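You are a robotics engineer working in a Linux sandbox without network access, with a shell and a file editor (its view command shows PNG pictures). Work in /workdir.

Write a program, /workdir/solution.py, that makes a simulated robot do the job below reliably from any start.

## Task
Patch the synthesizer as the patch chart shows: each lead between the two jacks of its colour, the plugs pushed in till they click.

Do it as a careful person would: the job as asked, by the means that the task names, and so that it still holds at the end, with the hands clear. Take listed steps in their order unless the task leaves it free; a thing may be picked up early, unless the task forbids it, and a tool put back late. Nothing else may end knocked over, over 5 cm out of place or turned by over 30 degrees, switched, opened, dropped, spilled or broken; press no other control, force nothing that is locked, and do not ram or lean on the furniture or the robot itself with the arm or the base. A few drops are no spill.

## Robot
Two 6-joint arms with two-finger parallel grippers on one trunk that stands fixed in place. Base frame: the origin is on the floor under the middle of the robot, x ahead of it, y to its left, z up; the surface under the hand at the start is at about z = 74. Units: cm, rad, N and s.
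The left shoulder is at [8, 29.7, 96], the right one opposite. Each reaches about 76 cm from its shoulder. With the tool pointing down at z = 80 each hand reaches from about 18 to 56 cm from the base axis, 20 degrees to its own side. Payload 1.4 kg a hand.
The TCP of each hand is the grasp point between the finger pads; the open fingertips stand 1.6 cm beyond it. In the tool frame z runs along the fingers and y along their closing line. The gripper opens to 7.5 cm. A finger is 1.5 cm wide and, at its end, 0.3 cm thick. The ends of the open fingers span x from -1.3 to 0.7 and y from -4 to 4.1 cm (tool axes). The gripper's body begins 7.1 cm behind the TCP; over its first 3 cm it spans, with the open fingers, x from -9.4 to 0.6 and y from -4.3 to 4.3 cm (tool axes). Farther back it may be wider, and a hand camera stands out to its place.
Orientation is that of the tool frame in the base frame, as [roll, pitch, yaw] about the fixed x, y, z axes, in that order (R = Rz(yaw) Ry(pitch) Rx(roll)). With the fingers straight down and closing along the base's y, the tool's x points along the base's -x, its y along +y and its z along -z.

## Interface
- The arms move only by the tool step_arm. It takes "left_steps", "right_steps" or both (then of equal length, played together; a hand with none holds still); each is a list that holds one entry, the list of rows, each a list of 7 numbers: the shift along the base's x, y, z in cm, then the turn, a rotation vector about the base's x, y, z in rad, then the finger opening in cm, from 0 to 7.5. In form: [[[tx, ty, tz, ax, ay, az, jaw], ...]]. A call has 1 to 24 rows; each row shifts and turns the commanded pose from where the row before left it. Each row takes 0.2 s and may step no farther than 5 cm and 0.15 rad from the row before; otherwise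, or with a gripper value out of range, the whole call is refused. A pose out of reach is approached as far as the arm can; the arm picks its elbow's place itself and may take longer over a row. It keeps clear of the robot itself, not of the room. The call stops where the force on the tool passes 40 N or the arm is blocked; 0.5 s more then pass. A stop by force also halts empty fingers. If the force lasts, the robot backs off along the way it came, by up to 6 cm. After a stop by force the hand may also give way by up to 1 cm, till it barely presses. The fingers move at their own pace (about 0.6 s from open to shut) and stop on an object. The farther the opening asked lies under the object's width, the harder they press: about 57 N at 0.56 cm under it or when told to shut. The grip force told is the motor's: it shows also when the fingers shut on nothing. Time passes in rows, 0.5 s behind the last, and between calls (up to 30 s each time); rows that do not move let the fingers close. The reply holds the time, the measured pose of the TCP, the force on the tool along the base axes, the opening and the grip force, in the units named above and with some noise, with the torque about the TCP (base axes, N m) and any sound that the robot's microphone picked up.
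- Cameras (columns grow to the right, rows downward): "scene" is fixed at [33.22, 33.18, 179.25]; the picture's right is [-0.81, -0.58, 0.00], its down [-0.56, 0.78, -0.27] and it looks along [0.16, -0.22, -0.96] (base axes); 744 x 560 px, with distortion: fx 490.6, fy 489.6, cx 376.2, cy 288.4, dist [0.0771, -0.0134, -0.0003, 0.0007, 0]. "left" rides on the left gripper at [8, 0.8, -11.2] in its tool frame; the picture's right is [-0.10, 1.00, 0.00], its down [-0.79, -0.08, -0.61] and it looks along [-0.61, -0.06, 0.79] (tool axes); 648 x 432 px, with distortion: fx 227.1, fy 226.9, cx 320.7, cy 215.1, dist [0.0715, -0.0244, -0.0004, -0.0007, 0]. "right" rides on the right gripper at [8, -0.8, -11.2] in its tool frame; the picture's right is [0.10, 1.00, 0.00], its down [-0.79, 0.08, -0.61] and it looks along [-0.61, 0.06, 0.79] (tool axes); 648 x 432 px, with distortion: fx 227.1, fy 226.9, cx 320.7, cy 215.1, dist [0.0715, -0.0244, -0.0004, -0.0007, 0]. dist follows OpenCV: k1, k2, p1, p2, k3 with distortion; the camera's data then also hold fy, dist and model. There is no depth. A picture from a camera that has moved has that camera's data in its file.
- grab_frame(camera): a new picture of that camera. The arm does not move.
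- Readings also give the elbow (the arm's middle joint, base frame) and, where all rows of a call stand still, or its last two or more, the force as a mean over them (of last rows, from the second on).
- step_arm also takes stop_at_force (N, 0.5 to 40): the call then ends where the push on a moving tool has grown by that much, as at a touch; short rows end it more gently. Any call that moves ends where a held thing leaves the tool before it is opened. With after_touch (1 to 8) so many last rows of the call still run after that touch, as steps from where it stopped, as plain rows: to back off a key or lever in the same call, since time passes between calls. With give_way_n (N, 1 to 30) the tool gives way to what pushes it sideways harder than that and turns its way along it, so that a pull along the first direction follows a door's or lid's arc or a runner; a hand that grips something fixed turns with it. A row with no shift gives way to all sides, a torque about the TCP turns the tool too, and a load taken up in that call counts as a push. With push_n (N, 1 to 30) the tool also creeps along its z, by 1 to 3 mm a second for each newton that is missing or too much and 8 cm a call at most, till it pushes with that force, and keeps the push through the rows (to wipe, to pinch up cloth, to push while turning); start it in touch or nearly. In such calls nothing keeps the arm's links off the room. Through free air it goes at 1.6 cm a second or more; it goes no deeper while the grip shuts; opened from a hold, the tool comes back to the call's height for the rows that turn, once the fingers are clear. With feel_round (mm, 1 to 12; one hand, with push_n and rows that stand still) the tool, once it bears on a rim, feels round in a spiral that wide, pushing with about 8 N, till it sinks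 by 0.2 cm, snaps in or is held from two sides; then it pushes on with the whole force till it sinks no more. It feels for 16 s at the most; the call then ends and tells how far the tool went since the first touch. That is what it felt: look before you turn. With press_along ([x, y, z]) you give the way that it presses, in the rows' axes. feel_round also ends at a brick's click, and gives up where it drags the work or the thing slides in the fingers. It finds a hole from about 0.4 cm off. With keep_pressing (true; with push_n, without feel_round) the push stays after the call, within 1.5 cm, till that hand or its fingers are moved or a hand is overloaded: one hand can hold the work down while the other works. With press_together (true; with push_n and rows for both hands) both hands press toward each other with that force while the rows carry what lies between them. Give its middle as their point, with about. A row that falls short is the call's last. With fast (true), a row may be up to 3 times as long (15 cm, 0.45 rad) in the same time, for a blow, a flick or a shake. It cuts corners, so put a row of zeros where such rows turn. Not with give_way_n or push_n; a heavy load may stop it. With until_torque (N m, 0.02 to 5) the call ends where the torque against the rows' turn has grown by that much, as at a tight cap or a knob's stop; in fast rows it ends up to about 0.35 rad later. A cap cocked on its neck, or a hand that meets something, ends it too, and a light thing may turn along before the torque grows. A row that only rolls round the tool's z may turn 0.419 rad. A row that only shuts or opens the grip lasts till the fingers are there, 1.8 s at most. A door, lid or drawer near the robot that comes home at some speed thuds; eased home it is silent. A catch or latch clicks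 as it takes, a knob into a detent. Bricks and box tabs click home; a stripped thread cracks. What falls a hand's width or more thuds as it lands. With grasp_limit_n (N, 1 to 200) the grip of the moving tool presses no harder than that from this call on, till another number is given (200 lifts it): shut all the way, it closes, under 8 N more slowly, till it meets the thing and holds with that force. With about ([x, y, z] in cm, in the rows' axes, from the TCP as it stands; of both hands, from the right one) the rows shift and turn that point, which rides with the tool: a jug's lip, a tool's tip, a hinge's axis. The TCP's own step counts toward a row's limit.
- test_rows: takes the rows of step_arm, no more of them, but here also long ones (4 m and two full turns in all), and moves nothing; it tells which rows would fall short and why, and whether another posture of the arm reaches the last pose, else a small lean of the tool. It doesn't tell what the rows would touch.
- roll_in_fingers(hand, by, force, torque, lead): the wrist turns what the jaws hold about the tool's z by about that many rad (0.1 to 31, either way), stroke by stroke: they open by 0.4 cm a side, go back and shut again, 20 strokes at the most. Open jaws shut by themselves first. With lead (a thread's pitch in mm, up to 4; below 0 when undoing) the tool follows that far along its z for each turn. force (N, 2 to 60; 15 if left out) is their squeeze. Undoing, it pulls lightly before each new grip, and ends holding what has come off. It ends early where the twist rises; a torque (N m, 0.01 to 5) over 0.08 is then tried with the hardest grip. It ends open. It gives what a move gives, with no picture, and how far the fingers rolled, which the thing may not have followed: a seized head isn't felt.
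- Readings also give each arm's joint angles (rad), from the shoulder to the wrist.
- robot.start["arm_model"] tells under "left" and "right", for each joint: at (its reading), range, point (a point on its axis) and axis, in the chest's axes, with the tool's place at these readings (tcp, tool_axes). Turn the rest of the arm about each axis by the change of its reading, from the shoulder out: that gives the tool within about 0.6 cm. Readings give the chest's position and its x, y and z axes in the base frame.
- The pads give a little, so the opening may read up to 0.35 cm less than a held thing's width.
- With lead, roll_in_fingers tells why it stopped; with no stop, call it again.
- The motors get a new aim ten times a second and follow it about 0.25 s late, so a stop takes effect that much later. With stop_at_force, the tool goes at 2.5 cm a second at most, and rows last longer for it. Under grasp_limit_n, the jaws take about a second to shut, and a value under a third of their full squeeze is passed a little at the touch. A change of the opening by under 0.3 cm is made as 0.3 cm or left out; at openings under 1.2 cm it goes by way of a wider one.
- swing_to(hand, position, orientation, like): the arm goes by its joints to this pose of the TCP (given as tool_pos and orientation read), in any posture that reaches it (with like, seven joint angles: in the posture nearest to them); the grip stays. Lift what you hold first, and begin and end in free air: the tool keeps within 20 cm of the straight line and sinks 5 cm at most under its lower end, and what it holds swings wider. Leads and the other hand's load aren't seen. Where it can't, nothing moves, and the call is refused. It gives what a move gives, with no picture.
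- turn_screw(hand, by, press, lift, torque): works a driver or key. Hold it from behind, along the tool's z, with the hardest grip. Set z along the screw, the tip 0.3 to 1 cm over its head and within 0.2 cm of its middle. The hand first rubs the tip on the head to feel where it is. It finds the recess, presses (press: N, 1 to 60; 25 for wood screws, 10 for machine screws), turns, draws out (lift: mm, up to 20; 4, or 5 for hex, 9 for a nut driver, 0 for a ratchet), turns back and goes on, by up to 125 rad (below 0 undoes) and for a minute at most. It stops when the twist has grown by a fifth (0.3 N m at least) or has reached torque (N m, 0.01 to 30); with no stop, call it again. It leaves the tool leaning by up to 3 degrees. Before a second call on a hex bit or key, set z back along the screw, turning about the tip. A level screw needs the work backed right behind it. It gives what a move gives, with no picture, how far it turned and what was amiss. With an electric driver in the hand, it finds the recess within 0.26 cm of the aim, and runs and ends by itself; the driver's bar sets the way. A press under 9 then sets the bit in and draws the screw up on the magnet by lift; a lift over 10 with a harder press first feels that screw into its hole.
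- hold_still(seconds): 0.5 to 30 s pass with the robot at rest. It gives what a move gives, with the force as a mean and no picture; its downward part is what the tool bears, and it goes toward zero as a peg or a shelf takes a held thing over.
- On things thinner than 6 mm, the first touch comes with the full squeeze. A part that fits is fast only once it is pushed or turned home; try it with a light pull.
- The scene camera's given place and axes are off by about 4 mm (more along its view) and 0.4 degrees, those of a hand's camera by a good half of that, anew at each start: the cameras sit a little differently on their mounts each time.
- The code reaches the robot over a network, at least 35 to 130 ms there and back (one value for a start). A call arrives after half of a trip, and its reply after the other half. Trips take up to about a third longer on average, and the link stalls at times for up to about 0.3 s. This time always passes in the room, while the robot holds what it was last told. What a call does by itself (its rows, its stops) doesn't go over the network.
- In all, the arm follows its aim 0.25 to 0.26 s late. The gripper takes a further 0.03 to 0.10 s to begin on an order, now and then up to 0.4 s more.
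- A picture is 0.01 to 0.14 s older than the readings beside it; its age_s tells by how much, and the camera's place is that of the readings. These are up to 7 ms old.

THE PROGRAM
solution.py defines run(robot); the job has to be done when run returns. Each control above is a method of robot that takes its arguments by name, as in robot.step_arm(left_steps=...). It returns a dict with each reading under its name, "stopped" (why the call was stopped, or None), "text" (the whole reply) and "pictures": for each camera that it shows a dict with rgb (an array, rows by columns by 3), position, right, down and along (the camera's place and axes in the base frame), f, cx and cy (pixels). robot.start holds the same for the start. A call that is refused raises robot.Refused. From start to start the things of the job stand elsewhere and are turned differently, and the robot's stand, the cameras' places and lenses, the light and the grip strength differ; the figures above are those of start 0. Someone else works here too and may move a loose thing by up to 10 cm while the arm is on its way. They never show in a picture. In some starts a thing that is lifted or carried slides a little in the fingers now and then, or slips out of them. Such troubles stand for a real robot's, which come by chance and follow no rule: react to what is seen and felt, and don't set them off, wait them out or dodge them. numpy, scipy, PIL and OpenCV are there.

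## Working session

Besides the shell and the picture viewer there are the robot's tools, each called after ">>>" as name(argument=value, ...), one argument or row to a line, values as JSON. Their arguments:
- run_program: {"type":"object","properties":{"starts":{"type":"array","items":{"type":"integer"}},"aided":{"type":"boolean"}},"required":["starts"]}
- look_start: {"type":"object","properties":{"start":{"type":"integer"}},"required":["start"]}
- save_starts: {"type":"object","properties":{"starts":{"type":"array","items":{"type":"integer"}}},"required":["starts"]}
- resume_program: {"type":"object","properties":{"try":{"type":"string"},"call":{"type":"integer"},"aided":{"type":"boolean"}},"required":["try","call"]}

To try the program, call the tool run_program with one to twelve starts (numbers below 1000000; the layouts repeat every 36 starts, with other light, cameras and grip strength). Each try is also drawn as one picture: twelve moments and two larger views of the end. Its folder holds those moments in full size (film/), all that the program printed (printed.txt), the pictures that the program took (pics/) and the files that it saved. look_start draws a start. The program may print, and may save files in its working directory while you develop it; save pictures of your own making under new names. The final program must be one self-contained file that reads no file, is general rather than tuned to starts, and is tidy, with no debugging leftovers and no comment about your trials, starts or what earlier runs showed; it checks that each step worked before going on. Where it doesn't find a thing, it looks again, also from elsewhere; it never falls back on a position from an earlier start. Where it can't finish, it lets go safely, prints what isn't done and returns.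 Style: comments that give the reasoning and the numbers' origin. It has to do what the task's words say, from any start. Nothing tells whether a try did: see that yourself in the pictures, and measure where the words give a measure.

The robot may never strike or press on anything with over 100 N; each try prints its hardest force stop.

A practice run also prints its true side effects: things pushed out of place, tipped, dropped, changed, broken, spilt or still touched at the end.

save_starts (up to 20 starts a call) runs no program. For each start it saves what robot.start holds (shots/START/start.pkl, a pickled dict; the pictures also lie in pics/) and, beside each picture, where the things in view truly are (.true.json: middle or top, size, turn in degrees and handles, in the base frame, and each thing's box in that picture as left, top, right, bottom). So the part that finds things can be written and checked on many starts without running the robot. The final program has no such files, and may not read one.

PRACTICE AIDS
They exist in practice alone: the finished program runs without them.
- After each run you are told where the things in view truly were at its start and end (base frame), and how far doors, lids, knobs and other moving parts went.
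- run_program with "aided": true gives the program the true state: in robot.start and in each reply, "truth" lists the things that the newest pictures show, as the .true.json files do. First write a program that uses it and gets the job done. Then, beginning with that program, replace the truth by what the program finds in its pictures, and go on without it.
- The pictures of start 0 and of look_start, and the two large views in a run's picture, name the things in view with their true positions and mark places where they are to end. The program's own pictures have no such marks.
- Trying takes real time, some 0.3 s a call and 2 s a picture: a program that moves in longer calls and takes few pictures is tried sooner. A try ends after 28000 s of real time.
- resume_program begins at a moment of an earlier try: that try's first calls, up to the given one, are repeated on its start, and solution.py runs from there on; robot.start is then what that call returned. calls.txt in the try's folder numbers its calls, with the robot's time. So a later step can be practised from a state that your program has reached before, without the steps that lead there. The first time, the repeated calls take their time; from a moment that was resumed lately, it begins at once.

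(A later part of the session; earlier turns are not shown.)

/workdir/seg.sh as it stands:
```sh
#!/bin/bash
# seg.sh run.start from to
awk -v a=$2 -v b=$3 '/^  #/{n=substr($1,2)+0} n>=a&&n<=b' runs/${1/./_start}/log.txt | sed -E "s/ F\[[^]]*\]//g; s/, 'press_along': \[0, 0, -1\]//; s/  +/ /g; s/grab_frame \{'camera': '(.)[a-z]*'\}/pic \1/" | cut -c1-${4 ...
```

View /workdir/v/a.jpg

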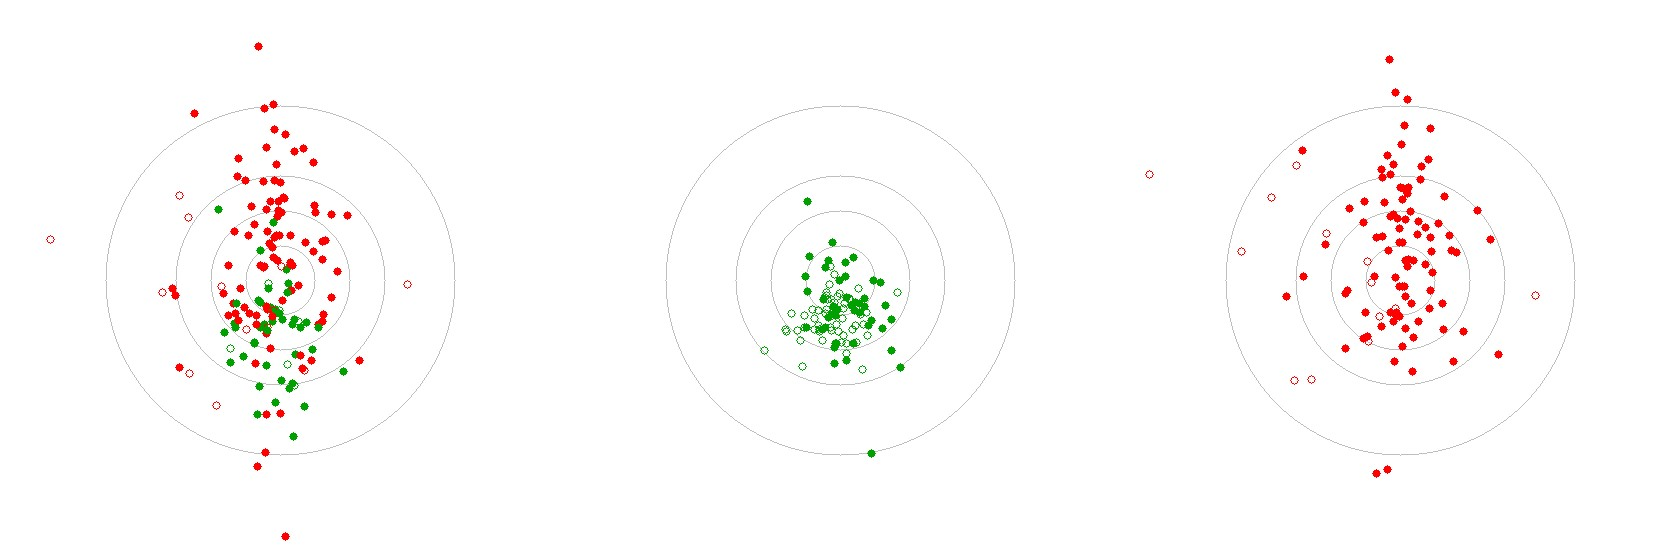

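```bash
cd /workdir && for d in runs/030_start* runs/029_start*; do awk -v d=${d#runs/} '/^PECK/{p=$0; k=0} /^pushed again/{k++; if($3=="snap"||k==2){gsub(/ +/," ",p); split(p,a,/[][]/); print d,k,$3,a[2]}}' $d/log.txt; done | awk '{print $2,$3,$NF}' | sort | awk '{k=$1" "($2=="snap"?"snap":"fail"); s[k]=s[k]" "$NF} END{for(k in s)print k":"s[k]}'; ./seg.sh 030.40 610 660 150 | grep -v -E "pic|drift"; ./seg.sh 030.46 560 640 150 | grep -v -E "pic|drift"
```

```text
2 fail: -2.6 -2.86 -2.66 -2.71 -1.42 -1.6 -2.77 -2.64 -1.99 -2.6 -2.78 -2.79 -2.19 -3.49
1 snap: -1.21 -1.3 -1.53 -1.54 -1.57 -1.61 -1.73 -1.76 -1.81 -1.82 -1.92 -1.94 -1.96 -1.98 -1.98 -2.07 -2.11 -2.15 -2.15 -2.36 -2.4 -2.43 -2.47 -2.51 -2.52 -2.57 -2.62 -2.68 -2.79 -2.82 -2.84 -2.89 -3.02 -3.18 -3.33 -3.37
 #610 881.9 l:[43.3, 1.12, 85.22] w1.26 
 #611 883.9 l:[43.37, 0.97, 83.24] w1.26 {'push_n': 10} 
push 10 1.98
 #612 885.9 l:[43.35, 0.97, 82.75] w1.26 {'push_n': 20} 
push 20 2.47
 #613 887.9 l:[43.44, 0.91, 81.47] w1.26 {'push_n': 27} 
push 27 3.74
PECK (-0.2, 0) [ 0.18 -0.17 -2.79] last error [ 0.03 -0.2 -1.75]
 #615 889.5 l:[43.47, 0.8, 81.95] w1.26 {'push_n': 1} 
 #616 891.5 l:[43.46, 1.06, 81.89] w2.23 
 #617 892.5 l:[43.43, 1.21, 82.29] w2.25 
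 #618 893.3 l:[43.42, 1.17, 82.39] w2.25 
 #619 894.1 l:[43.42, 1.08, 82.56] w2.25 
 #620 895.5 l:[43.38, 1.05, 82.6] w1.26 
 #621 898.5 l:[43.28, 0.97, 81.85] w1.26 {'push_n': 27} 
pushed again 
 #622 899.9 l:[43.39, 0.91, 82.5] w1.26 {'push_n': 1} 
 #623 901.1 l:[43.5, 1.02, 82.52] w2.16 
 #624 902.0 l:[43.51, 1.19, 82.84] w2.16 
 #625 902.8 l:[43.48, 1.14, 82.85] w2.16 
 #626 904.0 l:[43.41, 1.06, 82.87] w1.26 
 #627 907.0 l:[43.31, 1.0, 82.24] w1.26 {'push_n': 27} 
pushed again 
blue lead: the plug does not click into OSC OUT
 #628 908.6 l:[43.31, 0.99, 82.24] w1.26 r:[34.73, -34.67, 107.5] w3.0 {'seconds': 1.0} 
 #629 910.6 l:[43.19, 1.24, 91.68] w1.26 
 #630 911.6 r:[34.73, -34.67, 107.5] w3.0 
 #631 914.6 r:[11.16, -49.23, 100.13] w3.0 
 #632 916.3 l:[37.59, -0.93, 92.71] w1.26 
 #633 917.9 l:[37.62, -0.93, 92.74] w4.96 
 #634 921.5 l:[43.16, 39.14, 112.72] w4.96 
 #635 922.3 l:[43.16, 39.14, 112.71] w4.96 {'left hand out of reach, approached as fa': 'row 1 (row 1: joint 4 at its end (1 is at the shoulder); shor
STATE blue 635 [('left', None), ('right', None)] t 922.3 real 3605
 #636 927.1 l:[44.05, -11.97, 101.63] w2.96 
 #637 928.6 l:[44.65, -12.62, 87.83] w2.96 
 #639 930.6 l:[44.85, -12.67, 81.99] w2.96 
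 #640 931.4 l:[44.91, -12.67, 81.85] w2.96 
 #641 933.3 l:[44.9, -12.67, 81.73] w1.34 
 #642 936.4 l:[44.81, -12.6, 88.52] w1.26 {'heard': 'pop'}
STATE blue 642 [('left', 'barrel'), ('right', None)] t 936.4 real 3648
 #643 939.4 l:[44.32, -11.96, 130.71] w1.26 {'heard': 'pop, pop'}
 #644 943.8 l:[46.01, -2.55, 137.19] w1.26 r:[20.82, -24.74, 111.27] w5.02 
 #645 948.0 l:[47.58, 6.83, 143.77] w1.26 r:[31.9, 1.79, 122.75] w5.02 
 #647 950.6 r:[41.34, -5.84, 123.2] w5.02 
locate 1.05 [ 44.15 4.19 116.64] [-0.11 -0.93 -0.36]
 #649 954.2 r:[40.15, 0.23, 124.87] w5.02 
locate 1.11 [ 44.4 5.99 116.64] [-0.11 -0.93 -0.36]
locate 1.12 [ 44.51 5.7 116.64] [-0.11 -0.93 -0.36]
locate 1.1 [ 44.43 5.77 116.64] [-0.11 -0.93 -0.36]
swing 0.17028522265214519
 #653 960.3 l:[47.57, 6.84, 143.77] w1.28 r:[40.15, 0.24, 124.89] w5.02 {'seconds': 4.258437003742697} 
 #655 962.0 r:[38.09, 3.3, 117.9] w5.02 
locate 1.14 [ 44.78 6.48 116.35] [-0.15 -0.92 -0.37]
moved [-1.56 0.94 1.55] lean 84.48381458948693
 #657 964.3 r:[45.16, 5.44, 115.58] w5.02 
 #658 965.1 r:[45.42, 5.65, 115.64] w5.02 
 #659 966.5 r:[45.46, 5.72, 115.62] w0.5 
caught 0.5
STATE blue 659 [('left', 'barrel'), ('right', 'pin')] t 966.5 real 3753
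 #660 969.3 l:[41.75, -9.33, 124.8] w1.26 r:[34.37, -19.53, 100.7] w0.5 
 #560 861.8 l:[43.08, -5.88, 85.14] w1.25 
 #561 863.8 l:[43.46, -6.28, 82.81] w1.25 {'push_n': 10} 
push 10 2.36
 #562 865.9 l:[44.37, -7.43, 81.52] w1.25 {'push_n': 20} 
push 20 3.74
blue lead: the plug gives way in the fingers
 #563 867.5 l:[44.37, -7.43, 81.52] w1.25 r:[34.6, -34.36, 107.31] w3.04 {'seconds': 1.0} 
 #564 869.6 l:[44.51, -7.46, 89.32] w1.25 
 #565 870.6 r:[34.6, -34.36, 107.31] w3.04 
 #566 873.7 r:[10.74, -48.58, 99.87] w3.04 
 #567 876.0 l:[36.93, -6.75, 88.76] w1.25 
 #568 877.3 l:[36.86, -6.71, 88.69] w4.95 
 #569 881.4 l:[50.69, 37.9, 108.85] w4.95 
 #570 885.5 l:[14.0, 50.2, 99.34] w4.95 
STATE blue 570 [('left', None), ('right', None)] t 885.5 real 3169
 #571 890.1 r:[42.7, -18.06, 100.78] w3.04 
 #572 891.6 r:[42.78, -17.92, 87.09] w3.04 
 #574 893.8 r:[43.03, -17.44, 81.06] w3.02 
 #575 894.7 r:[42.88, -17.97, 80.78] w3.04 
 #576 895.5 r:[42.86, -18.1, 80.68] w3.04 
 #577 896.8 r:[42.88, -18.22, 80.57] w1.27 
 #578 899.8 r:[42.39, -18.48, 87.36] w1.27 {'heard': 'pop'}
STATE blue 578 [('left', None), ('right', 'barrel')] t 899.8 real 3214
 #579 902.9 r:[43.56, -17.57, 128.13] w1.27 
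 #580 907.1 l:[22.2, 21.61, 111.46] w4.95 r:[46.62, -13.44, 134.96] w1.27 
 #581 911.4 l:[30.75, -4.5, 123.65] w4.95 r:[49.65, -9.18, 141.75] w1.27 
 #583 914.0 l:[40.33, 3.71, 123.79] w4.95 
locate 1.08 [ 51.49 -10.52 115.95] [ 0.24 -0.72 -0.65]
 #585 918.8 l:[43.03, -7.45, 112.28] w4.95 
locate 0.61 [ 49.75 -8.38 115.95] [ 0.24 -0.72 -0.65]
blue lead: the hanging plug is not to be seen
 #589 921.7 l:[43.02, -7.46, 112.3] w4.95 r:[49.65, -9.17, 141.74] w1.27 {'seconds': 1.0} 
 #590 922.7 l:[43.02, -7.46, 112.3] w4.95 
STATE blue 590 [('left', None), ('right', 'barrel')] t 922.7 real 3297
gave up troubles
STATE end 590 [('left', None), ('right', 'barrel')] t 922.7 real 3297
done 922.7 3304 6 6
```

```bash
cd /workdir && grep -h -o -E "lead: .*|left the tool|'heard': '[^']*'" runs/030_start*/log.txt runs/029_start*/log.txt | sed 's/click into.*/click/; s/reach \[.*/reach/' | sort | uniq -c | sort -rn; grep -n -E "thud|slipped" runs/0{2[4-9],30}_start*/log.txt | cut -c1-60,100-250 | sed -E "s/ F\[[^]]*\]//g" | head -20; ls runs/030_start39; cat runs/030_start39/printed.txt | head
```

```text
    217 'heard': 'snap'
     22 lead: the plug does not click
      9 'heard': 'pop'
      5 lead: the plug hangs out of reach
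      4 lead: a move fell short (out of reach)
      3 lead: the fingers missed the barrel
      2 left the tool
      2 lead: the plug gives way in the fingers
      1 lead: the right hand cannot reach
      1 lead: the plug is not where it was seen
      1 lead: the left hand cannot reach
      1 lead: the hanging plug is not to be seen
      1 lead: the fingers missed the pin
      1 lead: a move fell short (stopped in row 10 (right hand): the held thing left the tool; the commanded pose is now the measured one)
      1 'heard': 'thud, thud, thud'
      1 'heard': 'pop, pop'
runs/026_start2/log.txt:263:white lead: a plug has slipped o
runs/029_start10/log.txt:352:  #216 294.8 r:[46.47, -10.26, pped': 'stopped in row 6 (right hand): the force on the tool passed its limit at 40 N (the readings are from after the stop); the commande', 'heard': '
calls.txt
film
film.png
log.txt
pics
printed.txt
solution.py
st
z
done 1554.3 5768 16 16
```

```bash
cd /workdir && grep -n -E "grab_frame|chart|misfits|^\{" runs/030_start38/log.txt | cut -c1-120 | awk 'NR>13' | grep -v -E "scene" | sed -n '1,14p;26,34p;46,56p'; ls data | grep -v -E "^[0-9]+_" ; ls data | grep '^0_'; ls t1*.py; grep -l read_chart *.py
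```

```text
29:  #29 grab_frame {'camera': 'right'}
32:misfits [0.1 0.9 0.8 0.7 0.8 0.5 1.1 0.5 0.7 0.8 0.8 0.5 0.7] [18, 17, 15, 18, 18, 18, 15, 17, 15, 18, 18, 18, 15]
35:  #34 grab_frame {'camera': 'right'}
40:  #39 grab_frame {'camera': 'left'}
45:  #44 grab_frame {'camera': 'right'}
49:  #48 grab_frame {'camera': 'left'}
54:  #53 grab_frame {'camera': 'right'}
59:  #58 grab_frame {'camera': 'left'}
62:the chart cannot be read; looking again
66:  #64 grab_frame {'camera': 'left'}
68:  #66 grab_frame {'camera': 'left'}
70:  #68 grab_frame {'camera': 'left'}
72:  #70 grab_frame {'camera': 'left'}
74:  #72 grab_frame {'camera': 'left'}
110:  #107 grab_frame {'camera': 'left'}
115:  #112 grab_frame {'camera': 'right'}
120:  #117 grab_frame {'camera': 'left'}
123:the chart cannot be read; looking again
127:  #123 grab_frame {'camera': 'left'}
129:  #125 grab_frame {'camera': 'left'}
131:  #127 grab_frame {'camera': 'left'}
133:  #129 grab_frame {'camera': 'left'}
135:  #131 grab_frame {'camera': 'left'}
172:  #163 grab_frame {'camera': 'right'}
183:  #171 grab_frame {'camera': 'left'}
185:  #173 grab_frame {'camera': 'left'}
188:  #175 grab_frame {'camera': 'left'}
189:  #176 grab_frame {'camera': 'left'}
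190:  #177 grab_frame {'camera': 'left'}
196:  #179 grab_frame {'camera': 'left'}
208:  #186 grab_frame {'camera': 'right'}
211:  #188 grab_frame {'camera': 'right'}
222:  #196 grab_frame {'camera': 'left'}
224:  #198 grab_frame {'camera': 'left'}
found.pkl
held.pkl
land.pkl
mid.pkl
sightings.pkl
takes.pkl
0_chart.view
0_chartpose.pkl
0_face.pkl
0_left0.view
0_left1.view
0_right0.view
0_right1.view
0_scene.view
t10.py
t11.py
t12.py
t13.py
t14.py
t15.py
core.py
t11.py
```

```bash
cd /workdir && wc -l src/*.py && cat build.sh && cat dev.py && cat ed.py && cat src/a_geom.py
```

```text
  196 src/a_geom.py
  182 src/b_panel.py
  180 src/c_plug.py
   80 src/d_chart.py
   85 src/d_table.py
  174 src/e_rig.py
  121 src/f_calib.py
  208 src/g_plan.py
  619 src/h_job.py
 1845 total
#!/bin/bash
cd /workdir; cat src/[a-z]_*.py > core.py; python3 -m py_compile core.py
import sys,traceback; sys.path.insert(0,'/workdir')
from dbg import *
from core import *
import core
class Stop(Exception): pass
def guarded(robot,body,secs=2500,troubles=6,make=None,check=True):
    k=startno(); robot=Wrap(robot); hook(robot); job=make(robot) if make else Job(Rig(robot)); rig=job.rig
    mark=core.mark
    def guard(job,c):
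        mark(job,c)
        if time.time()-T0>secs: raise Stop('time')
        if open('log.txt').read().count(" lead: ")>troubles: raise Stop('troubles')
    core.mark=guard
    try:
        try: body(job,k)
        except (Trouble,Stop) as e: say('gave up',e)
        n=len(job.seated); dump(job,robot,'end')
        if not any(h.hold for h in job.hands):
            if check: job.check_seated(None)
            park(rig); rig.look()
        else:
            rig.look(); [rig.look(h) for h in job.hands]
        say('done',robot.t,round(time.time()-T0),n,len(job.seated))
    except Exception: print(traceback.format_exc()); say('CRASH',traceback.format_exc()[-200:])
def whole_job(job,k):
    job.prepare(); print(job.patch,job.open_leads()); job.patch_all()
def sub(f,a,b,n=1):
    f='/workdir/src/'+f; s=open(f).read(); assert s.count(a)>=1,(f,a); open(f,'w').write(s.replace(a,b) if n==0 else s.replace(a,b,n))
def block(f,start,end,new):
    f='/workdir/src/'+f; s=open(f).read(); i=s.index(start); j=s.index(end,i+len(start)) if end else len(s); open(f,'w').write(s[:i]+new+s[j:])
import time

import numpy as np
import cv2
from scipy.optimize import least_squares
from scipy.spatial.transform import Rotation

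cv2.setNumThreads(1)
rad = np.radians
log = print
trace = mark = lambda *a: None

# ---------------------------------------------------------------- geometry

UP = np.array([0., 0., 1.])
SIDE = {'left': 1, 'right': -1}
OTHER = {'left': 'right', 'right': 'left'}
TABLE = 74.0
FINGERS_DOWN = np.diag([-1., 1., -1.])


def unit(v):
    v = np.asarray(v, float)
    return v / np.maximum(np.linalg.norm(v, axis=-1, keepdims=True), 1e-9)


def norm(v):
    return float(np.linalg.norm(v))


def turn(v):
    return cv2.Rodrigues(np.asarray(v, float))[0]


def turn_vector(R):
    return Rotation.from_matrix(R).as_rotvec()


def rot_x(a):
    c, s = np.cos(a), np.sin(a)
    return np.array([[1, 0, 0], [0, c, -s], [0, s, c]])


def rot_y(a):
    c, s = np.cos(a), np.sin(a)
    return np.array([[c, 0, s], [0, 1, 0], [-s, 0, c]])


def rot_z(a):
    c, s = np.cos(a), np.sin(a)
    return np.array([[c, -s, 0], [s, c, 0], [0, 0, 1]])


def level(heading):
    return np.array([np.cos(heading), np.sin(heading), 0.])


def angle(a, b):
    return float(np.arccos(np.clip(unit(a) @ unit(b), -1, 1)))


def tool(heading, lean):
    """Fingers leaning from straight down toward the heading, the camera on the low side."""
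    return rot_z(heading) @ rot_y(-lean) @ FINGERS_DOWN


class Pose:
    def __init__(self, p, R):
        self.p, self.R = np.asarray(p, float), R

    def __mul__(self, other):
        return Pose(self.at(other.p), self.R @ other.R)

    def inverse(self):
        return Pose(-self.R.T @ self.p, self.R.T)

    def at(self, local):
        return np.asarray(local, float) @ self.R.T + self.p

    def local(self, point):
        return (np.asarray(point, float) - self.p) @ self.R

    def shifted(self, d):
        return Pose(self.p + d, self.R)

    def nudged(self, x):
        return Pose(self.p + x[:3], turn(x[3:]) @ self.R)

    def to(self, other):
        return np.r_[other.p - self.p, turn_vector(other.R @ self.R.T)]


SAME = Pose(np.zeros(3), np.eye(3))


def placed(R, local, point):
    """The tool pose of orientation R that has its point `local` at `point`."""
    return Pose(point - R @ np.asarray(local, float), R)


# ---------------------------------------------------------------- the arms
# Link lengths and joint ranges are those of robot.start["arm_model"].

LIMITS = np.array([[-2.58, 3.02], [-1.53, 2.05], [0.45, 3.05],
                   [-1.535, 1.535], [0.04, 3.10], [-2.059, 2.059]])
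WRIST_TO_TCP = np.array([4.4, 0., 16.63])


def shoulder(hand):
    return np.array([6., 30. * SIDE[hand], 96.])


def bearing(hand, point):
    d = point - shoulder(hand)
    return float(np.arctan2(d[1], d[0]))


def forward(hand, q):
    """The tool's pose and the points shoulder, elbow, end of forearm, wrist."""
    s = SIDE[hand]
    R = rot_z(-s * q[0])
    top = shoulder(hand) + R @ [2, 0, 0]
    R = R @ rot_y(q[1])
    elbow = top + R @ [0, 0, 26.4]
    R = R @ rot_y(q[2] - np.pi / 2)
    fore = elbow + R @ [24.5, 0, 6]
    R = R @ rot_y(q[3] - np.pi / 2)
    wrist = fore + R @ [0, 0, -7.4]
    R = R @ rot_x(s * (q[4] - np.pi / 2)) @ FINGERS_DOWN @ rot_z(-s * q[5])
    return Pose(wrist + R @ WRIST_TO_TCP, R), np.array([top, elbow, fore, wrist])


def joints(hand, pose):
    """Elbow-up joint angles; out of reach, the elbow comes out beyond its limit."""
    s = SIDE[hand]
    w = pose.p - pose.R @ WRIST_TO_TCP - shoulder(hand)
    swing = np.arctan2(w[1], w[0])
    R = rot_z(-swing) @ pose.R
    side = np.arcsin(np.clip(R[1, 2], -1, 1))
    pitch = np.arctan2(-R[0, 2], -R[2, 2])
    M = (rot_y(pitch) @ rot_x(side) @ FINGERS_DOWN).T @ R
    u, v = np.hypot(w[0], w[1]) - 2 + 7.4 * np.sin(pitch), w[2] + 7.4 * np.cos(pitch)
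    upper, fore = 26.4, np.hypot(24.5, 6)
    bend = np.arccos(np.clip((u * u + v * v - upper ** 2 - fore ** 2) / (2 * upper * fore), -1, 1))
    q2 = np.arctan2(u, v) - np.arctan2(fore * np.sin(bend), upper + fore * np.cos(bend))
    q3 = bend + np.arctan2(6, 24.5)
    return np.array([-s * swing, q2, q3, pitch - q2 - q3 + np.pi, np.pi / 2 + s * side,
                     -s * np.arctan2(M[1, 0], M[0, 0])])


def leeway(q):
    return float(np.minimum(q - LIMITS[:, 0], LIMITS[:, 1] - q).min())


# ---------------------------------------------------------------- pictures

class View:
    """A picture with its camera's model and pose (x right, y down, z along)."""

    def __init__(self, picture, pose=None):
        self.picture = picture
        self.rgb = picture['rgb']
        self.hand = None
        axes = np.array([picture['right'], picture['down'], picture['along']], float).T
        self.pose = pose or Pose(picture['position'], Rotation.from_matrix(axes).as_matrix())
        self.f = np.array([picture['f'], picture.get('fy', picture['f'])])
        self.c = np.array([picture['cx'], picture['cy']])
        self.dist = np.array(picture.get('dist', np.zeros(5)), float)

    def moved(self, pose):
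        view = object.__new__(View)
        view.__dict__.update(self.__dict__, pose=pose)
        return view

    def pixel(self, points):
        d = self.pose.local(points)
        z = np.maximum(d[..., 2], 1e-3)
        x, y = d[..., 0] / z, d[..., 1] / z
        k1, k2, p1, p2, k3 = self.dist
        r = np.minimum(x * x + y * y, 3.)    # the lens model holds only inside the picture
        g = 1 + r * (k1 + r * (k2 + r * k3))
        return np.stack([x * g + 2 * p1 * x * y + p2 * (r + 2 * x * x),
                         y * g + p1 * (r + 2 * y * y) + 2 * p2 * x * y], -1) * self.f + self.c

    def inside(self, uv, border=2):
        h, w = self.rgb.shape[:2]
        return ((uv[..., 0] >= border) & (uv[..., 0] < w - border)
                & (uv[..., 1] >= border) & (uv[..., 1] < h - border))

    def plan(self, frame, corner, size, scale, image=None):
        """The plane z = 0 of a frame as a map: x up, y to the left, from its top left corner."""
        rows, cols = np.mgrid[:int(round(size[0] * scale)), :int(round(size[1] * scale))]
        local = np.stack([corner[0] - (rows + .5) / scale, corner[1] - (cols + .5) / scale,
                          np.zeros(rows.shape)], -1)
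        uv = np.clip(self.pixel(frame.at(local)), -9, 9999).astype(np.float32)
        return cv2.remap(self.rgb if image is None else image, uv[..., 0], uv[..., 1], cv2.INTER_LINEAR)
```

```bash
cd /workdir && cat src/h_job.py | head -420
```

```text
# ---------------------------------------------------------------- the job

ON_BARREL, ON_PIN = (1.05, 1.5), (0.25, 0.7)    # openings read with a barrel or a pin in the fingers
SURE = 0.88                                     # plugs rate 0.95 or more, look-alikes less than this
HELD = 0.85                                     # the same for a plug between fingers
# Where the tip is set down, outward and to the left of the jack's middle; the hole draws it in from 0.2 cm.
PECKS = [(0, 0), (0, 0), (-0.2, 0), (0.2, 0), (0, 0.2), (0, -0.2), (-0.45, 0), (0.45, 0)]


def made_out(colour, rating):
    """For a plug that is known to be near. The white one has only its outline to go by."""
    return rating > (0.42 if colour == 'white' else 0.65)


def between(value, limits):
    return limits[0] < value < limits[1]


class Job:
    def __init__(self, rig):
        self.rig = rig
        self.hands = list(rig.hands.values())
        self.panel = self.face = self.chart = None
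        self.patch = {}     # colour: its two jacks
        self.seated = {}    # jack: the colour of the plug that has clicked into it
        self.searches = 0
        self.troubles = 0   # failed tries at the present step
        self.doubted = False    # whether the plug to be pushed in has to be measured again

    def other(self, hand):
        return self.rig.hands[OTHER[hand.name]]

    def busy(self):
        return [hand for hand in self.hands if hand.hold]

    def spot(self, jack):
        return self.panel.at(jack_place(jack))

    def lean_for(self, hand, colour):
        return needed_lean(hand, [self.spot(jack) for jack in self.patch[colour]])

    def inserters(self, colour):
        """The hands that reach both jacks without leaning far, else the one that leans less."""
        leans = {hand: self.lean_for(hand, colour) for hand in self.hands}
        return [hand for hand in self.hands if leans[hand] <= max(rad(33), min(leans.values()))]

    def release(self, hand, jaw):
        self.rig.grip(hand, jaw)
        hand.plug = hand.hold = None

    def check_holds(self):
        if any(hand.hold and hand.width < ON_PIN[0] for hand in self.hands):
            raise Trouble('a plug has slipped out of the fingers')

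    def back_off(self, hand, distance):
        poses = [hand.aim.shifted(-share * distance * hand.aim.R[:, 2]) for share in (1, 0.8, 0.6, 0.4)]
        self.rig.go({hand: first_reachable(hand, poses, 0.02)}, speed=12)

    def follow_synthesizer(self, view):
        """Takes up the synthesizer's new place if it has been shifted. True if it is to be seen.
        One jack aside the rings would fit as well, so the fit is compared with a fresh search."""
        slack = (0.5, 0.02) if view.hand else (1., 0.005)
        guesses = [self.panel, search_panel(view)[1] or self.panel]
        fits = [fit_panel(view, guess, slack, self.face) for guess in guesses]
        counts = [len(fit[1]) if fit else 0 for fit in fits]
        best = int(counts[1] > counts[0] + 3)
        if counts[best] >= 10 and np.ptp(fits[best][1][:, 1]) > 10:
            panel = laid_on(view, guesses[best], *fits[best][1:])
            shift = max(norm(panel.at(jack_place(jack)) - self.spot(jack)) for jack in GRID)
            log('synth', counts, round(shift, 2))
            if shift > (0.9 if view.hand else 0.4):
                self.panel = panel
        else:
            log('synth', counts)
        return counts[best] >= 6

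    # ------------------------------------------------------------ the chart

    def read_patch(self):
        for x, z, lean in ((-2, 28, 45), (-6, 30, 50), (2, 26, 55)):
            for hand in sorted(self.hands, key=lambda hand: -SIDE[hand.name] * self.panel.p[1]):
                pose = Pose(self.panel.p + [x, 0, z], tool(0, rad(lean)))
                if hand.leeway(pose) < 0.05:
                    continue
                self.rig.move({hand: pose}, speed=30, straight=False)
                view = self.rig.look(hand)
                park(self.rig)
                score, self.chart = search_chart(view, self.panel)
                patch = read_chart(view, self.chart) if score > 0.4 else None
                if patch:
                    return patch
        raise Trouble('the chart cannot be read')

    # ------------------------------------------------------------ picking a lead up

    def lying(self, view, colour, centre, size):
        found = lying_plugs(view, colour, centre, size, outlines(view, self.panel, self.chart))
        log('lying', colour, [(round(r, 2), p.middle) for r, p in found[:4]])
        return [plug for rating, plug in found if rating > SURE]

    def best_pick(self, plugs, hands, preferred):
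        def room(points):
            return room_for(points, self.panel, self.chart, self.seated)

        plans = [(*plan_pick(hand, plug, room), hand, plug) for hand in hands for plug in plugs]
        plans = [plan for plan in plans if plan[1]]
        return min(plans, key=lambda plan: plan[0] + 1.5 * (plan[2] not in preferred))[1:] if plans else None

    def search_lead(self, colour):
        """A plan for picking the lead up, from the scene camera or else from the hands' cameras."""
        stands = [None] + [(hand, *at) for at in ((32, 24, 0), (42, 24, 18), (36, 6, 5)) for hand in self.hands]
        for k in range(len(stands)):
            stand = stands[(k + self.searches) % len(stands)]
            park(self.rig, *[hand for hand in self.hands if not stand or hand is not stand[0]])
            if stand:
                self.rig.go({stand[0]: lookout(*stand)}, speed=30, straight=False)
            view = self.rig.look(stand and stand[0])
            self.follow_synthesizer(view)
            plugs = self.lying(view, colour, np.array([46, self.panel.p[1]]), 90)
            plan = self.best_pick(plugs, self.hands, self.inserters(colour))
            if plan:
                self.searches += k + 1    # should this come to nothing, the next search begins elsewhere
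                return plan
        raise Trouble('no plug is to be seen within reach')

    def pick(self, colour):
        """Takes a plug off the table, across its barrel, and lifts the lead clear."""
        rig = self.rig
        pose, hand, plug = self.search_lead(colour)
        park(rig, self.other(hand))
        hand.jaw = PICK_JAW
        above = pose.shifted(-PICK_BACK * pose.R[:, 2])
        rig.go({hand: above}, straight=False, bows={hand: 12 * UP})
        for _ in range(4):
            plugs = self.lying(rig.look(hand), colour, plug.middle, 28)
            same = [seen for seen in plugs if norm(seen.middle - plug.middle) < 2]
            plan = self.best_pick(same, [hand], []) or self.best_pick(plugs, [hand], [])
            if not plan:
                raise Trouble('the plug is not where it was seen')
            pose, _, plug = plan
            change, above = above.to(pose.shifted(-PICK_BACK * pose.R[:, 2])), pose.shifted(-PICK_BACK * pose.R[:, 2])
            if norm(change[:3]) < 2.5 and norm(change[3:]) < 0.45:
                break
            rig.go({hand: above}, speed=12)
        near = pose.shifted(-2.5 * pose.R[:, 2])
        rig.go({hand: near}, speed=10)
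        rig.settle(hand, near, 0.2)
        # Far out the arm's model is less true, so the fingertips are aimed to touch the table.
        deeper = np.clip((norm((pose.p - shoulder(hand.name))[:2]) - 48) / 20, 0, 0.7) + 0.2 * self.troubles
        rig.go({hand: hand.aim.shifted(pose.p - hand.pose.p - deeper * UP)}, speed=4)
        rig.grip(hand, 0)
        log('picked', hand.width, hand.pose.local(plug.middle))
        if not between(hand.width, ON_BARREL):
            self.release(hand, PICK_JAW)
            raise Trouble('the fingers missed the barrel')
        hand.plug, hand.hold = flat(plug.under(hand.pose.inverse())), 'across'
        self.searches = 0
        self.back_off(hand, 4)

    def lift(self, hand):
        """Straight up, till the free plug is above the patched cables."""
        heading = bearing(hand.name, hand.pose.p)
        out = np.clip(norm((hand.pose.p - shoulder(hand.name))[:2]), 36, 58)
        self.rig.go({hand: Pose(shoulder(hand.name) + out * level(heading) + 34 * UP, tool(heading, rad(95)))})

    # ------------------------------------------------------------ regripping in the air

    def locate(self, views, colour, guess, doubt, tries=5000):
        plug, rating = fit_plug([Sight(view, colour, guess.middle) for view in views], guess, doubt, tries)
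        log('locate', round(rating, 2), plug.tip, plug.way)
        trace(views, [(plug, rating)] * len(views), guess)
        if not made_out(colour, rating):
            raise Trouble('the hanging plug is not to be seen')
        return plug

    def await_rest(self, hand, colour, plug):
        """Waits till the hanging plug swings by no more than a millimetre or two; gives a picture of it."""
        for _ in range(4):
            views = []
            for _ in range(3):
                views.append(self.rig.look(hand))
                time.sleep(0.25)    # a swing takes about a second
            places = np.array([self.locate([view], colour, plug, doubts([1.2, 1.2, 0], [0, 0, 0]), 1500).middle
                               for view in views])
            swing = np.linalg.norm(places - places.mean(0), axis=1).max()
            log('swing', swing)
            if swing < 0.15:
                return views[-1]
            self.rig.wait(SWING_DECAY * np.log(swing / 0.1))
            if swing < 0.5:
                break
        return self.rig.look(hand)

    def catch(self, holder, colour):
        """The other hand catches the plug that hangs from the holder, by its pin."""
        rig, hand = self.rig, self.other(holder)
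        # After a miss the holder turns and the catcher looks from another height.
        twist, lean = ((0, 84), (0.7, 100), (-0.7, 110))[self.troubles % 3]
        pose = offering(holder, twist)
        plug = Plug(hanging(holder.plug.under(pose)) + 2.5 * UP, -UP)    # a kinked cable hangs higher
        headings = bearing(hand.name, plug.middle) + SIDE[hand.name] * np.array([0.25, -0.6])
        hand.jaw = 5
        if holder.pose.p[2] < 120:
            self.lift(holder)
        rig.go({holder: pose, hand: facing(hand, plug.middle, 27, headings[0], lean)}, gently=True)
        views = [rig.look(hand)]
        rig.go({hand: facing(hand, plug.middle, 27, headings[1], lean)}, straight=False)
        views.append(rig.look(hand))
        plug = self.locate(views, colour, plug, doubts([2.5, 2.5, 2], [0.35, 0.35, 0]), 20000)
        # Those views give the tilt. The arm's errors cancel only in views from near the grip.
        pose = plan_catch(hand, plug)
        stands = [pose * Pose(at, np.eye(3)) for at in CATCH_STANDS[hand.name]]
        rig.go({hand: stands[0]}, speed=15)
        views = [self.await_rest(hand, colour, plug)]
        rig.go({hand: stands[1]}, speed=10)
        views.append(rig.look(hand))
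        seen = self.locate(views, colour, plug, doubts([0.8, 0.8, 0.6], [0.04, 0.04, 0.04]))
        log('moved', (seen.tip - plug.tip) @ pose.R, 'lean', np.degrees(angle(pose.R[:, 2], -UP)))
        pose = pose.shifted(seen.tip - plug.tip)
        rig.go({hand: pose}, speed=6)
        rig.settle(hand, pose, 0.2)
        held = flat(seen.under(hand.pose.inverse()))
        rig.grip(hand, 0)
        log('caught', hand.width)
        if not between(hand.width, ON_PIN):
            self.release(hand, 5)
            self.back_off(hand, 7)
            raise Trouble('the fingers missed the pin')
        hand.plug, hand.hold = held, 'pin'

    def passing_place(self, taker, colour):
        """High up, where the free plug hangs clear, or above the plug that is in its jack."""
        for jack in self.patch[colour]:
            if jack in self.seated:
                return np.array([max(self.spot(jack)[0], 39), self.spot(jack)[1], PANEL_Z + 23])
        return np.array([41, 3 * SIDE[taker.name], 125.])

    def let_go(self, hand, colour):
        """Lowers the hand's plug to where it will hang from the other hand, and lets it go there."""
        holder = self.other(hand)
        grip = barrel_grip(self.lean_for(hand, colour))
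        giving = handover(hand, holder, self.passing_place(hand, colour), grip, holder.plug)[1]
        spot = hanging(holder.plug.under(giving)) + 4 * UP
        heading = bearing(hand.name, spot)
        self.rig.go({holder: giving, hand: placed(tool(heading, rad(75)), hand.plug.middle, spot - level(heading))},
                    bows={hand: -13 * level(heading)})
        self.release(hand, 4)
        self.rig.go({hand: hand.aim.shifted(-9 * level(heading) + 2 * UP)})

    def take(self, hand, colour):
        """Takes the plug that the other hand holds by the pin: by its barrel, from behind."""
        rig, holder = self.rig, self.other(hand)
        grip = barrel_grip(self.lean_for(hand, colour))
        hand.jaw = 3.4
        for _ in range(3):
            pose, giving = handover(hand, holder, self.passing_place(hand, colour), grip, holder.plug)
            plug = holder.plug.under(giving)
            # From straight behind the cable hides the plug in part, so the first look is from the side.
            heading = np.arctan2(plug.way[1], plug.way[0]) + SIDE[hand.name] * rad(35)
            rig.go({hand: facing(hand, plug.middle, 23, heading)})
            if norm(holder.aim.to(giving)) > 0.1:
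                rig.go({holder: giving}, speed=12)
            sights = [HeldSight(rig.look(hand), colour, plug.middle, (2.5, 8))]
            expected, plug = plug, self.offered(sights, holder)
            if angle(plug.way, expected.way) < rad(16):
                break
            holder.plug = flat(plug.under(holder.pose.inverse()))
        side = pose.R[:, 1]
        pose = plug.frame(side) * grip.frame(Y).inverse()
        # The cable often bends aside. Fingers that came from behind would fold it in beside the
        # barrel; from above they press it down and out of the grip.
        rig.go({hand: pose.shifted(-4.5 * pose.R[:, 0])}, speed=12, bows={hand: -2 * pose.R[:, 0]})
        sights.append(HeldSight(rig.look(hand), colour, plug.middle, (2.5, 8)))
        plug = self.offered(sights, holder)
        pose = plug.frame(side) * grip.frame(Y).inverse()
        rig.go({hand: pose}, speed=5)
        rig.settle(hand, pose, 0.12)
        held = flat(plug.under(hand.pose.inverse()), hand.midline)
        rig.grip(hand, 0)
        log('taken', hand.width, held.tip, held.way, grip.tip)
        if not between(hand.width, ON_BARREL):
            self.release(hand, 3.4)
            self.back_off(hand, 6)
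            raise Trouble('the fingers missed the barrel')
        hand.plug, hand.hold, self.doubted = held, 'barrel', False
        self.release(holder, 3)
        self.back_off(holder, 8)

    def offered(self, sights, holder):
        """The plug in the holder's fingers; if it isn't where it was, the cable has swivelled it."""
        fits = []
        for held in [holder.plug] + [pin_grip(rad(slant)) for slant in (27, 55)]:
            guess = held.under(holder.pose)
            fits.append(fit_plug(sights, guess, pivot_doubts(guess, holder.pose.R), 8000))
            if fits[-1][1] > 1:
                break
        plug, rating = max(fits, key=lambda fit: fit[1])
        log('in holder', round(rating, 2), len(fits), holder.pose.local(plug.middle), holder.plug.middle, plug.way @ holder.pose.R, holder.plug.way)
        trace([sights[-1].view], [(plug, rating)], guess)
        if rating < HELD:
            raise Trouble('the offered plug is not to be seen')
        return plug

    def follow_slide(self, hand, colour, view):
        """Corrects the held plug's place across the camera's line of sight. A white plug doesn't
        show clearly enough for this before the white words and rings."""
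        if colour == 'white':
            return
        guess = hand.plug.under(view.tool)
        plug, rating = fit_plug([HeldSight(view, colour, guess.middle, (0, 6.2))], guess,
                                doubts([0.3, 0.12, 0], [0, 0, 0], ray_axes(view, guess.middle)), 500)
        trace([view], [(plug, rating)], guess)
        log('slide', round(rating, 2), (plug.middle - guess.middle) @ view.tool.R)
        if rating > 0.7:
            hand.plug = plug.under(view.tool.inverse())
            hand.midline += 0.5 * (np.clip(hand.plug.middle[1], -0.4, 0.4) - hand.midline)

    def inspect(self, hand, colour, spot):
        """Shows the held plug to the other hand's camera, above the spot, and fits it to both views."""
        rig, helper = self.rig, self.other(hand)
        place = np.array([max(spot[0], 39), spot[1], PANEL_Z + 23])
        pose = handover(hand, helper, place, hand.plug, pin_grip())[0]
        aside = beside(helper, spot, 13, 97, 35) if helper.hold else waiting(helper)
        rig.go({hand: pose, helper: aside})
        plug = hand.plug.under(pose)
        heading = np.arctan2(plug.way[1], plug.way[0]) + SIDE[hand.name] * rad(100)
        rig.go({helper: facing(helper, plug.tip, 24, heading)})
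        views, guess, axes = [rig.look(hand), rig.look(helper)], hand.plug.under(hand.pose), hand.pose.R
        plug, rating = fit_plug([HeldSight(view, colour, guess.middle, (0, 3.8)) for view in views], guess,
                                doubts([0.5, 0.1, 0.5], [0.2, 0.02, 0.2], axes, axes))
        trace(views, [(plug, rating)] * len(views), guess)
        log('inspected', round(rating, 2), hand.pose.local(plug.tip), hand.plug.tip, plug.way @ axes, hand.plug.way)
        rig.go({helper: aside})
        if made_out(colour, rating):
            hand.plug = flat(plug.under(hand.pose.inverse()), hand.midline)
        if angle(hand.plug.way, barrel_grip(self.lean_for(hand, colour)).way) > rad(15):
            raise BadGrip('the plug has swivelled in the fingers')

    # ------------------------------------------------------------ plugging in

    def panel_view(self, hand):
        """A picture of the hand's camera, its pose set right by the jacks in view."""
        view = self.rig.look(hand)
        seen = fit_panel(view, self.panel, (0.5, 0.02), self.face)
        if seen:
            hand.drift = seen[0].pose * view.pose.inverse()
        log('drift', len(seen[1]) if seen else 'no panel', hand.drift.at(hand.pose.p) - hand.pose.p)
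        view = view.moved(hand.drift * view.pose)
        view.tool = hand.drift * view.tool
        return view

    def push(self, hand):
        """Pushes the plug down, and harder once it is in the hole. True once it has clicked.
        From 0.5 cm above the panel 10 N take it 1.5 cm down or more in the hole, 1 cm at most beside it."""
        start = hand.pose.p
        for force, sinks in ((10, 1.25), (20, 1.6), (27, 0)):
            self.rig.press(hand, force, 7)
            moved = hand.pose.p - start
            log('push', force, round(-moved[2], 2))
            if 'snap' in self.rig.heard:
                return True
            self.check_holds()
            if norm(moved[:2]) > 0.7:
                raise Trouble('the plug gives way in the fingers')
            if self.rig.stopped or -moved[2] < sinks:
                break
        return False

    def push_anew(self, hand, tip):
        """A plug that is well in stands by itself. If it goes no farther, the fingertips have met
        the panel or a cable, or it is wedged askew: the fingers take it anew and higher up."""
        rig = self.rig
        standing = by_tip(hand.drift.inverse().at(tip), -UP)
        for rise in (0.6, 0.3):
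            rig.press(hand, 1, 4)
            rig.grip(hand, 2.2)
            pose = hand.pose.shifted(rise * UP)
            rig.go({hand: pose}, speed=3)
            rig.settle(hand, pose, 0.15)
            hand.plug = flat(standing.under(hand.pose.inverse()), hand.midline)
            rig.grip(hand, 0)
            self.check_holds()
            rig.press(hand, 27, 12)
            log('pushed again', rig.heard)
            if 'snap' in rig.heard:
                return True
        return False

    def peck(self, hand, colour, spot):
        """Sets the tip down on the jack till it goes in. True once it has clicked.
        Each descent is long and straight, as friction makes the tip wander where a joint turns back."""
        rig, outward = self.rig, rot_z(bearing(hand.name, spot))
        overshoot = outward @ [0.1, 0, 0]    # the arm yields outward as it bears on the panel
        hand.drift = SAME
        for offset in PECKS:
            target = spot + outward @ [*offset, 0]
            rig.go({hand: upright(hand, hand.plug, hand.drift.inverse().at(target + 4 * UP))}, speed=10)
            for height in (2, 0.5):
                view = self.panel_view(hand)
                if height == 2:
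                    self.follow_slide(hand, colour, view)
                error = target - overshoot + height * UP - view.tool.at(hand.plug.tip)
                rig.go({hand: hand.aim.shifted(error)}, speed=5)
            if self.push(hand):
                log('PECK snap', offset, ((hand.drift * hand.pose).at(hand.plug.tip) - spot) @ outward)
                return True
            view = self.panel_view(hand)
            tip = view.tool.at(hand.plug.tip)
            depth = spot[2] - tip[2]
            log('PECK', offset, (tip - spot) @ outward, 'last error', error @ outward)
            if depth > 1.2:
                return self.push_anew(hand, spot - depth * UP)
            # The tip lies on the panel, which tells what the camera can't: its place along the line of sight.
            overshoot += 0.6 * (tip - target) * [1, 1, 0]
            ray = tip - view.pose.p
            hand.plug = Plug(hand.plug.middle + ray * depth / ray[2] @ view.tool.R, hand.plug.way)
        return False
```

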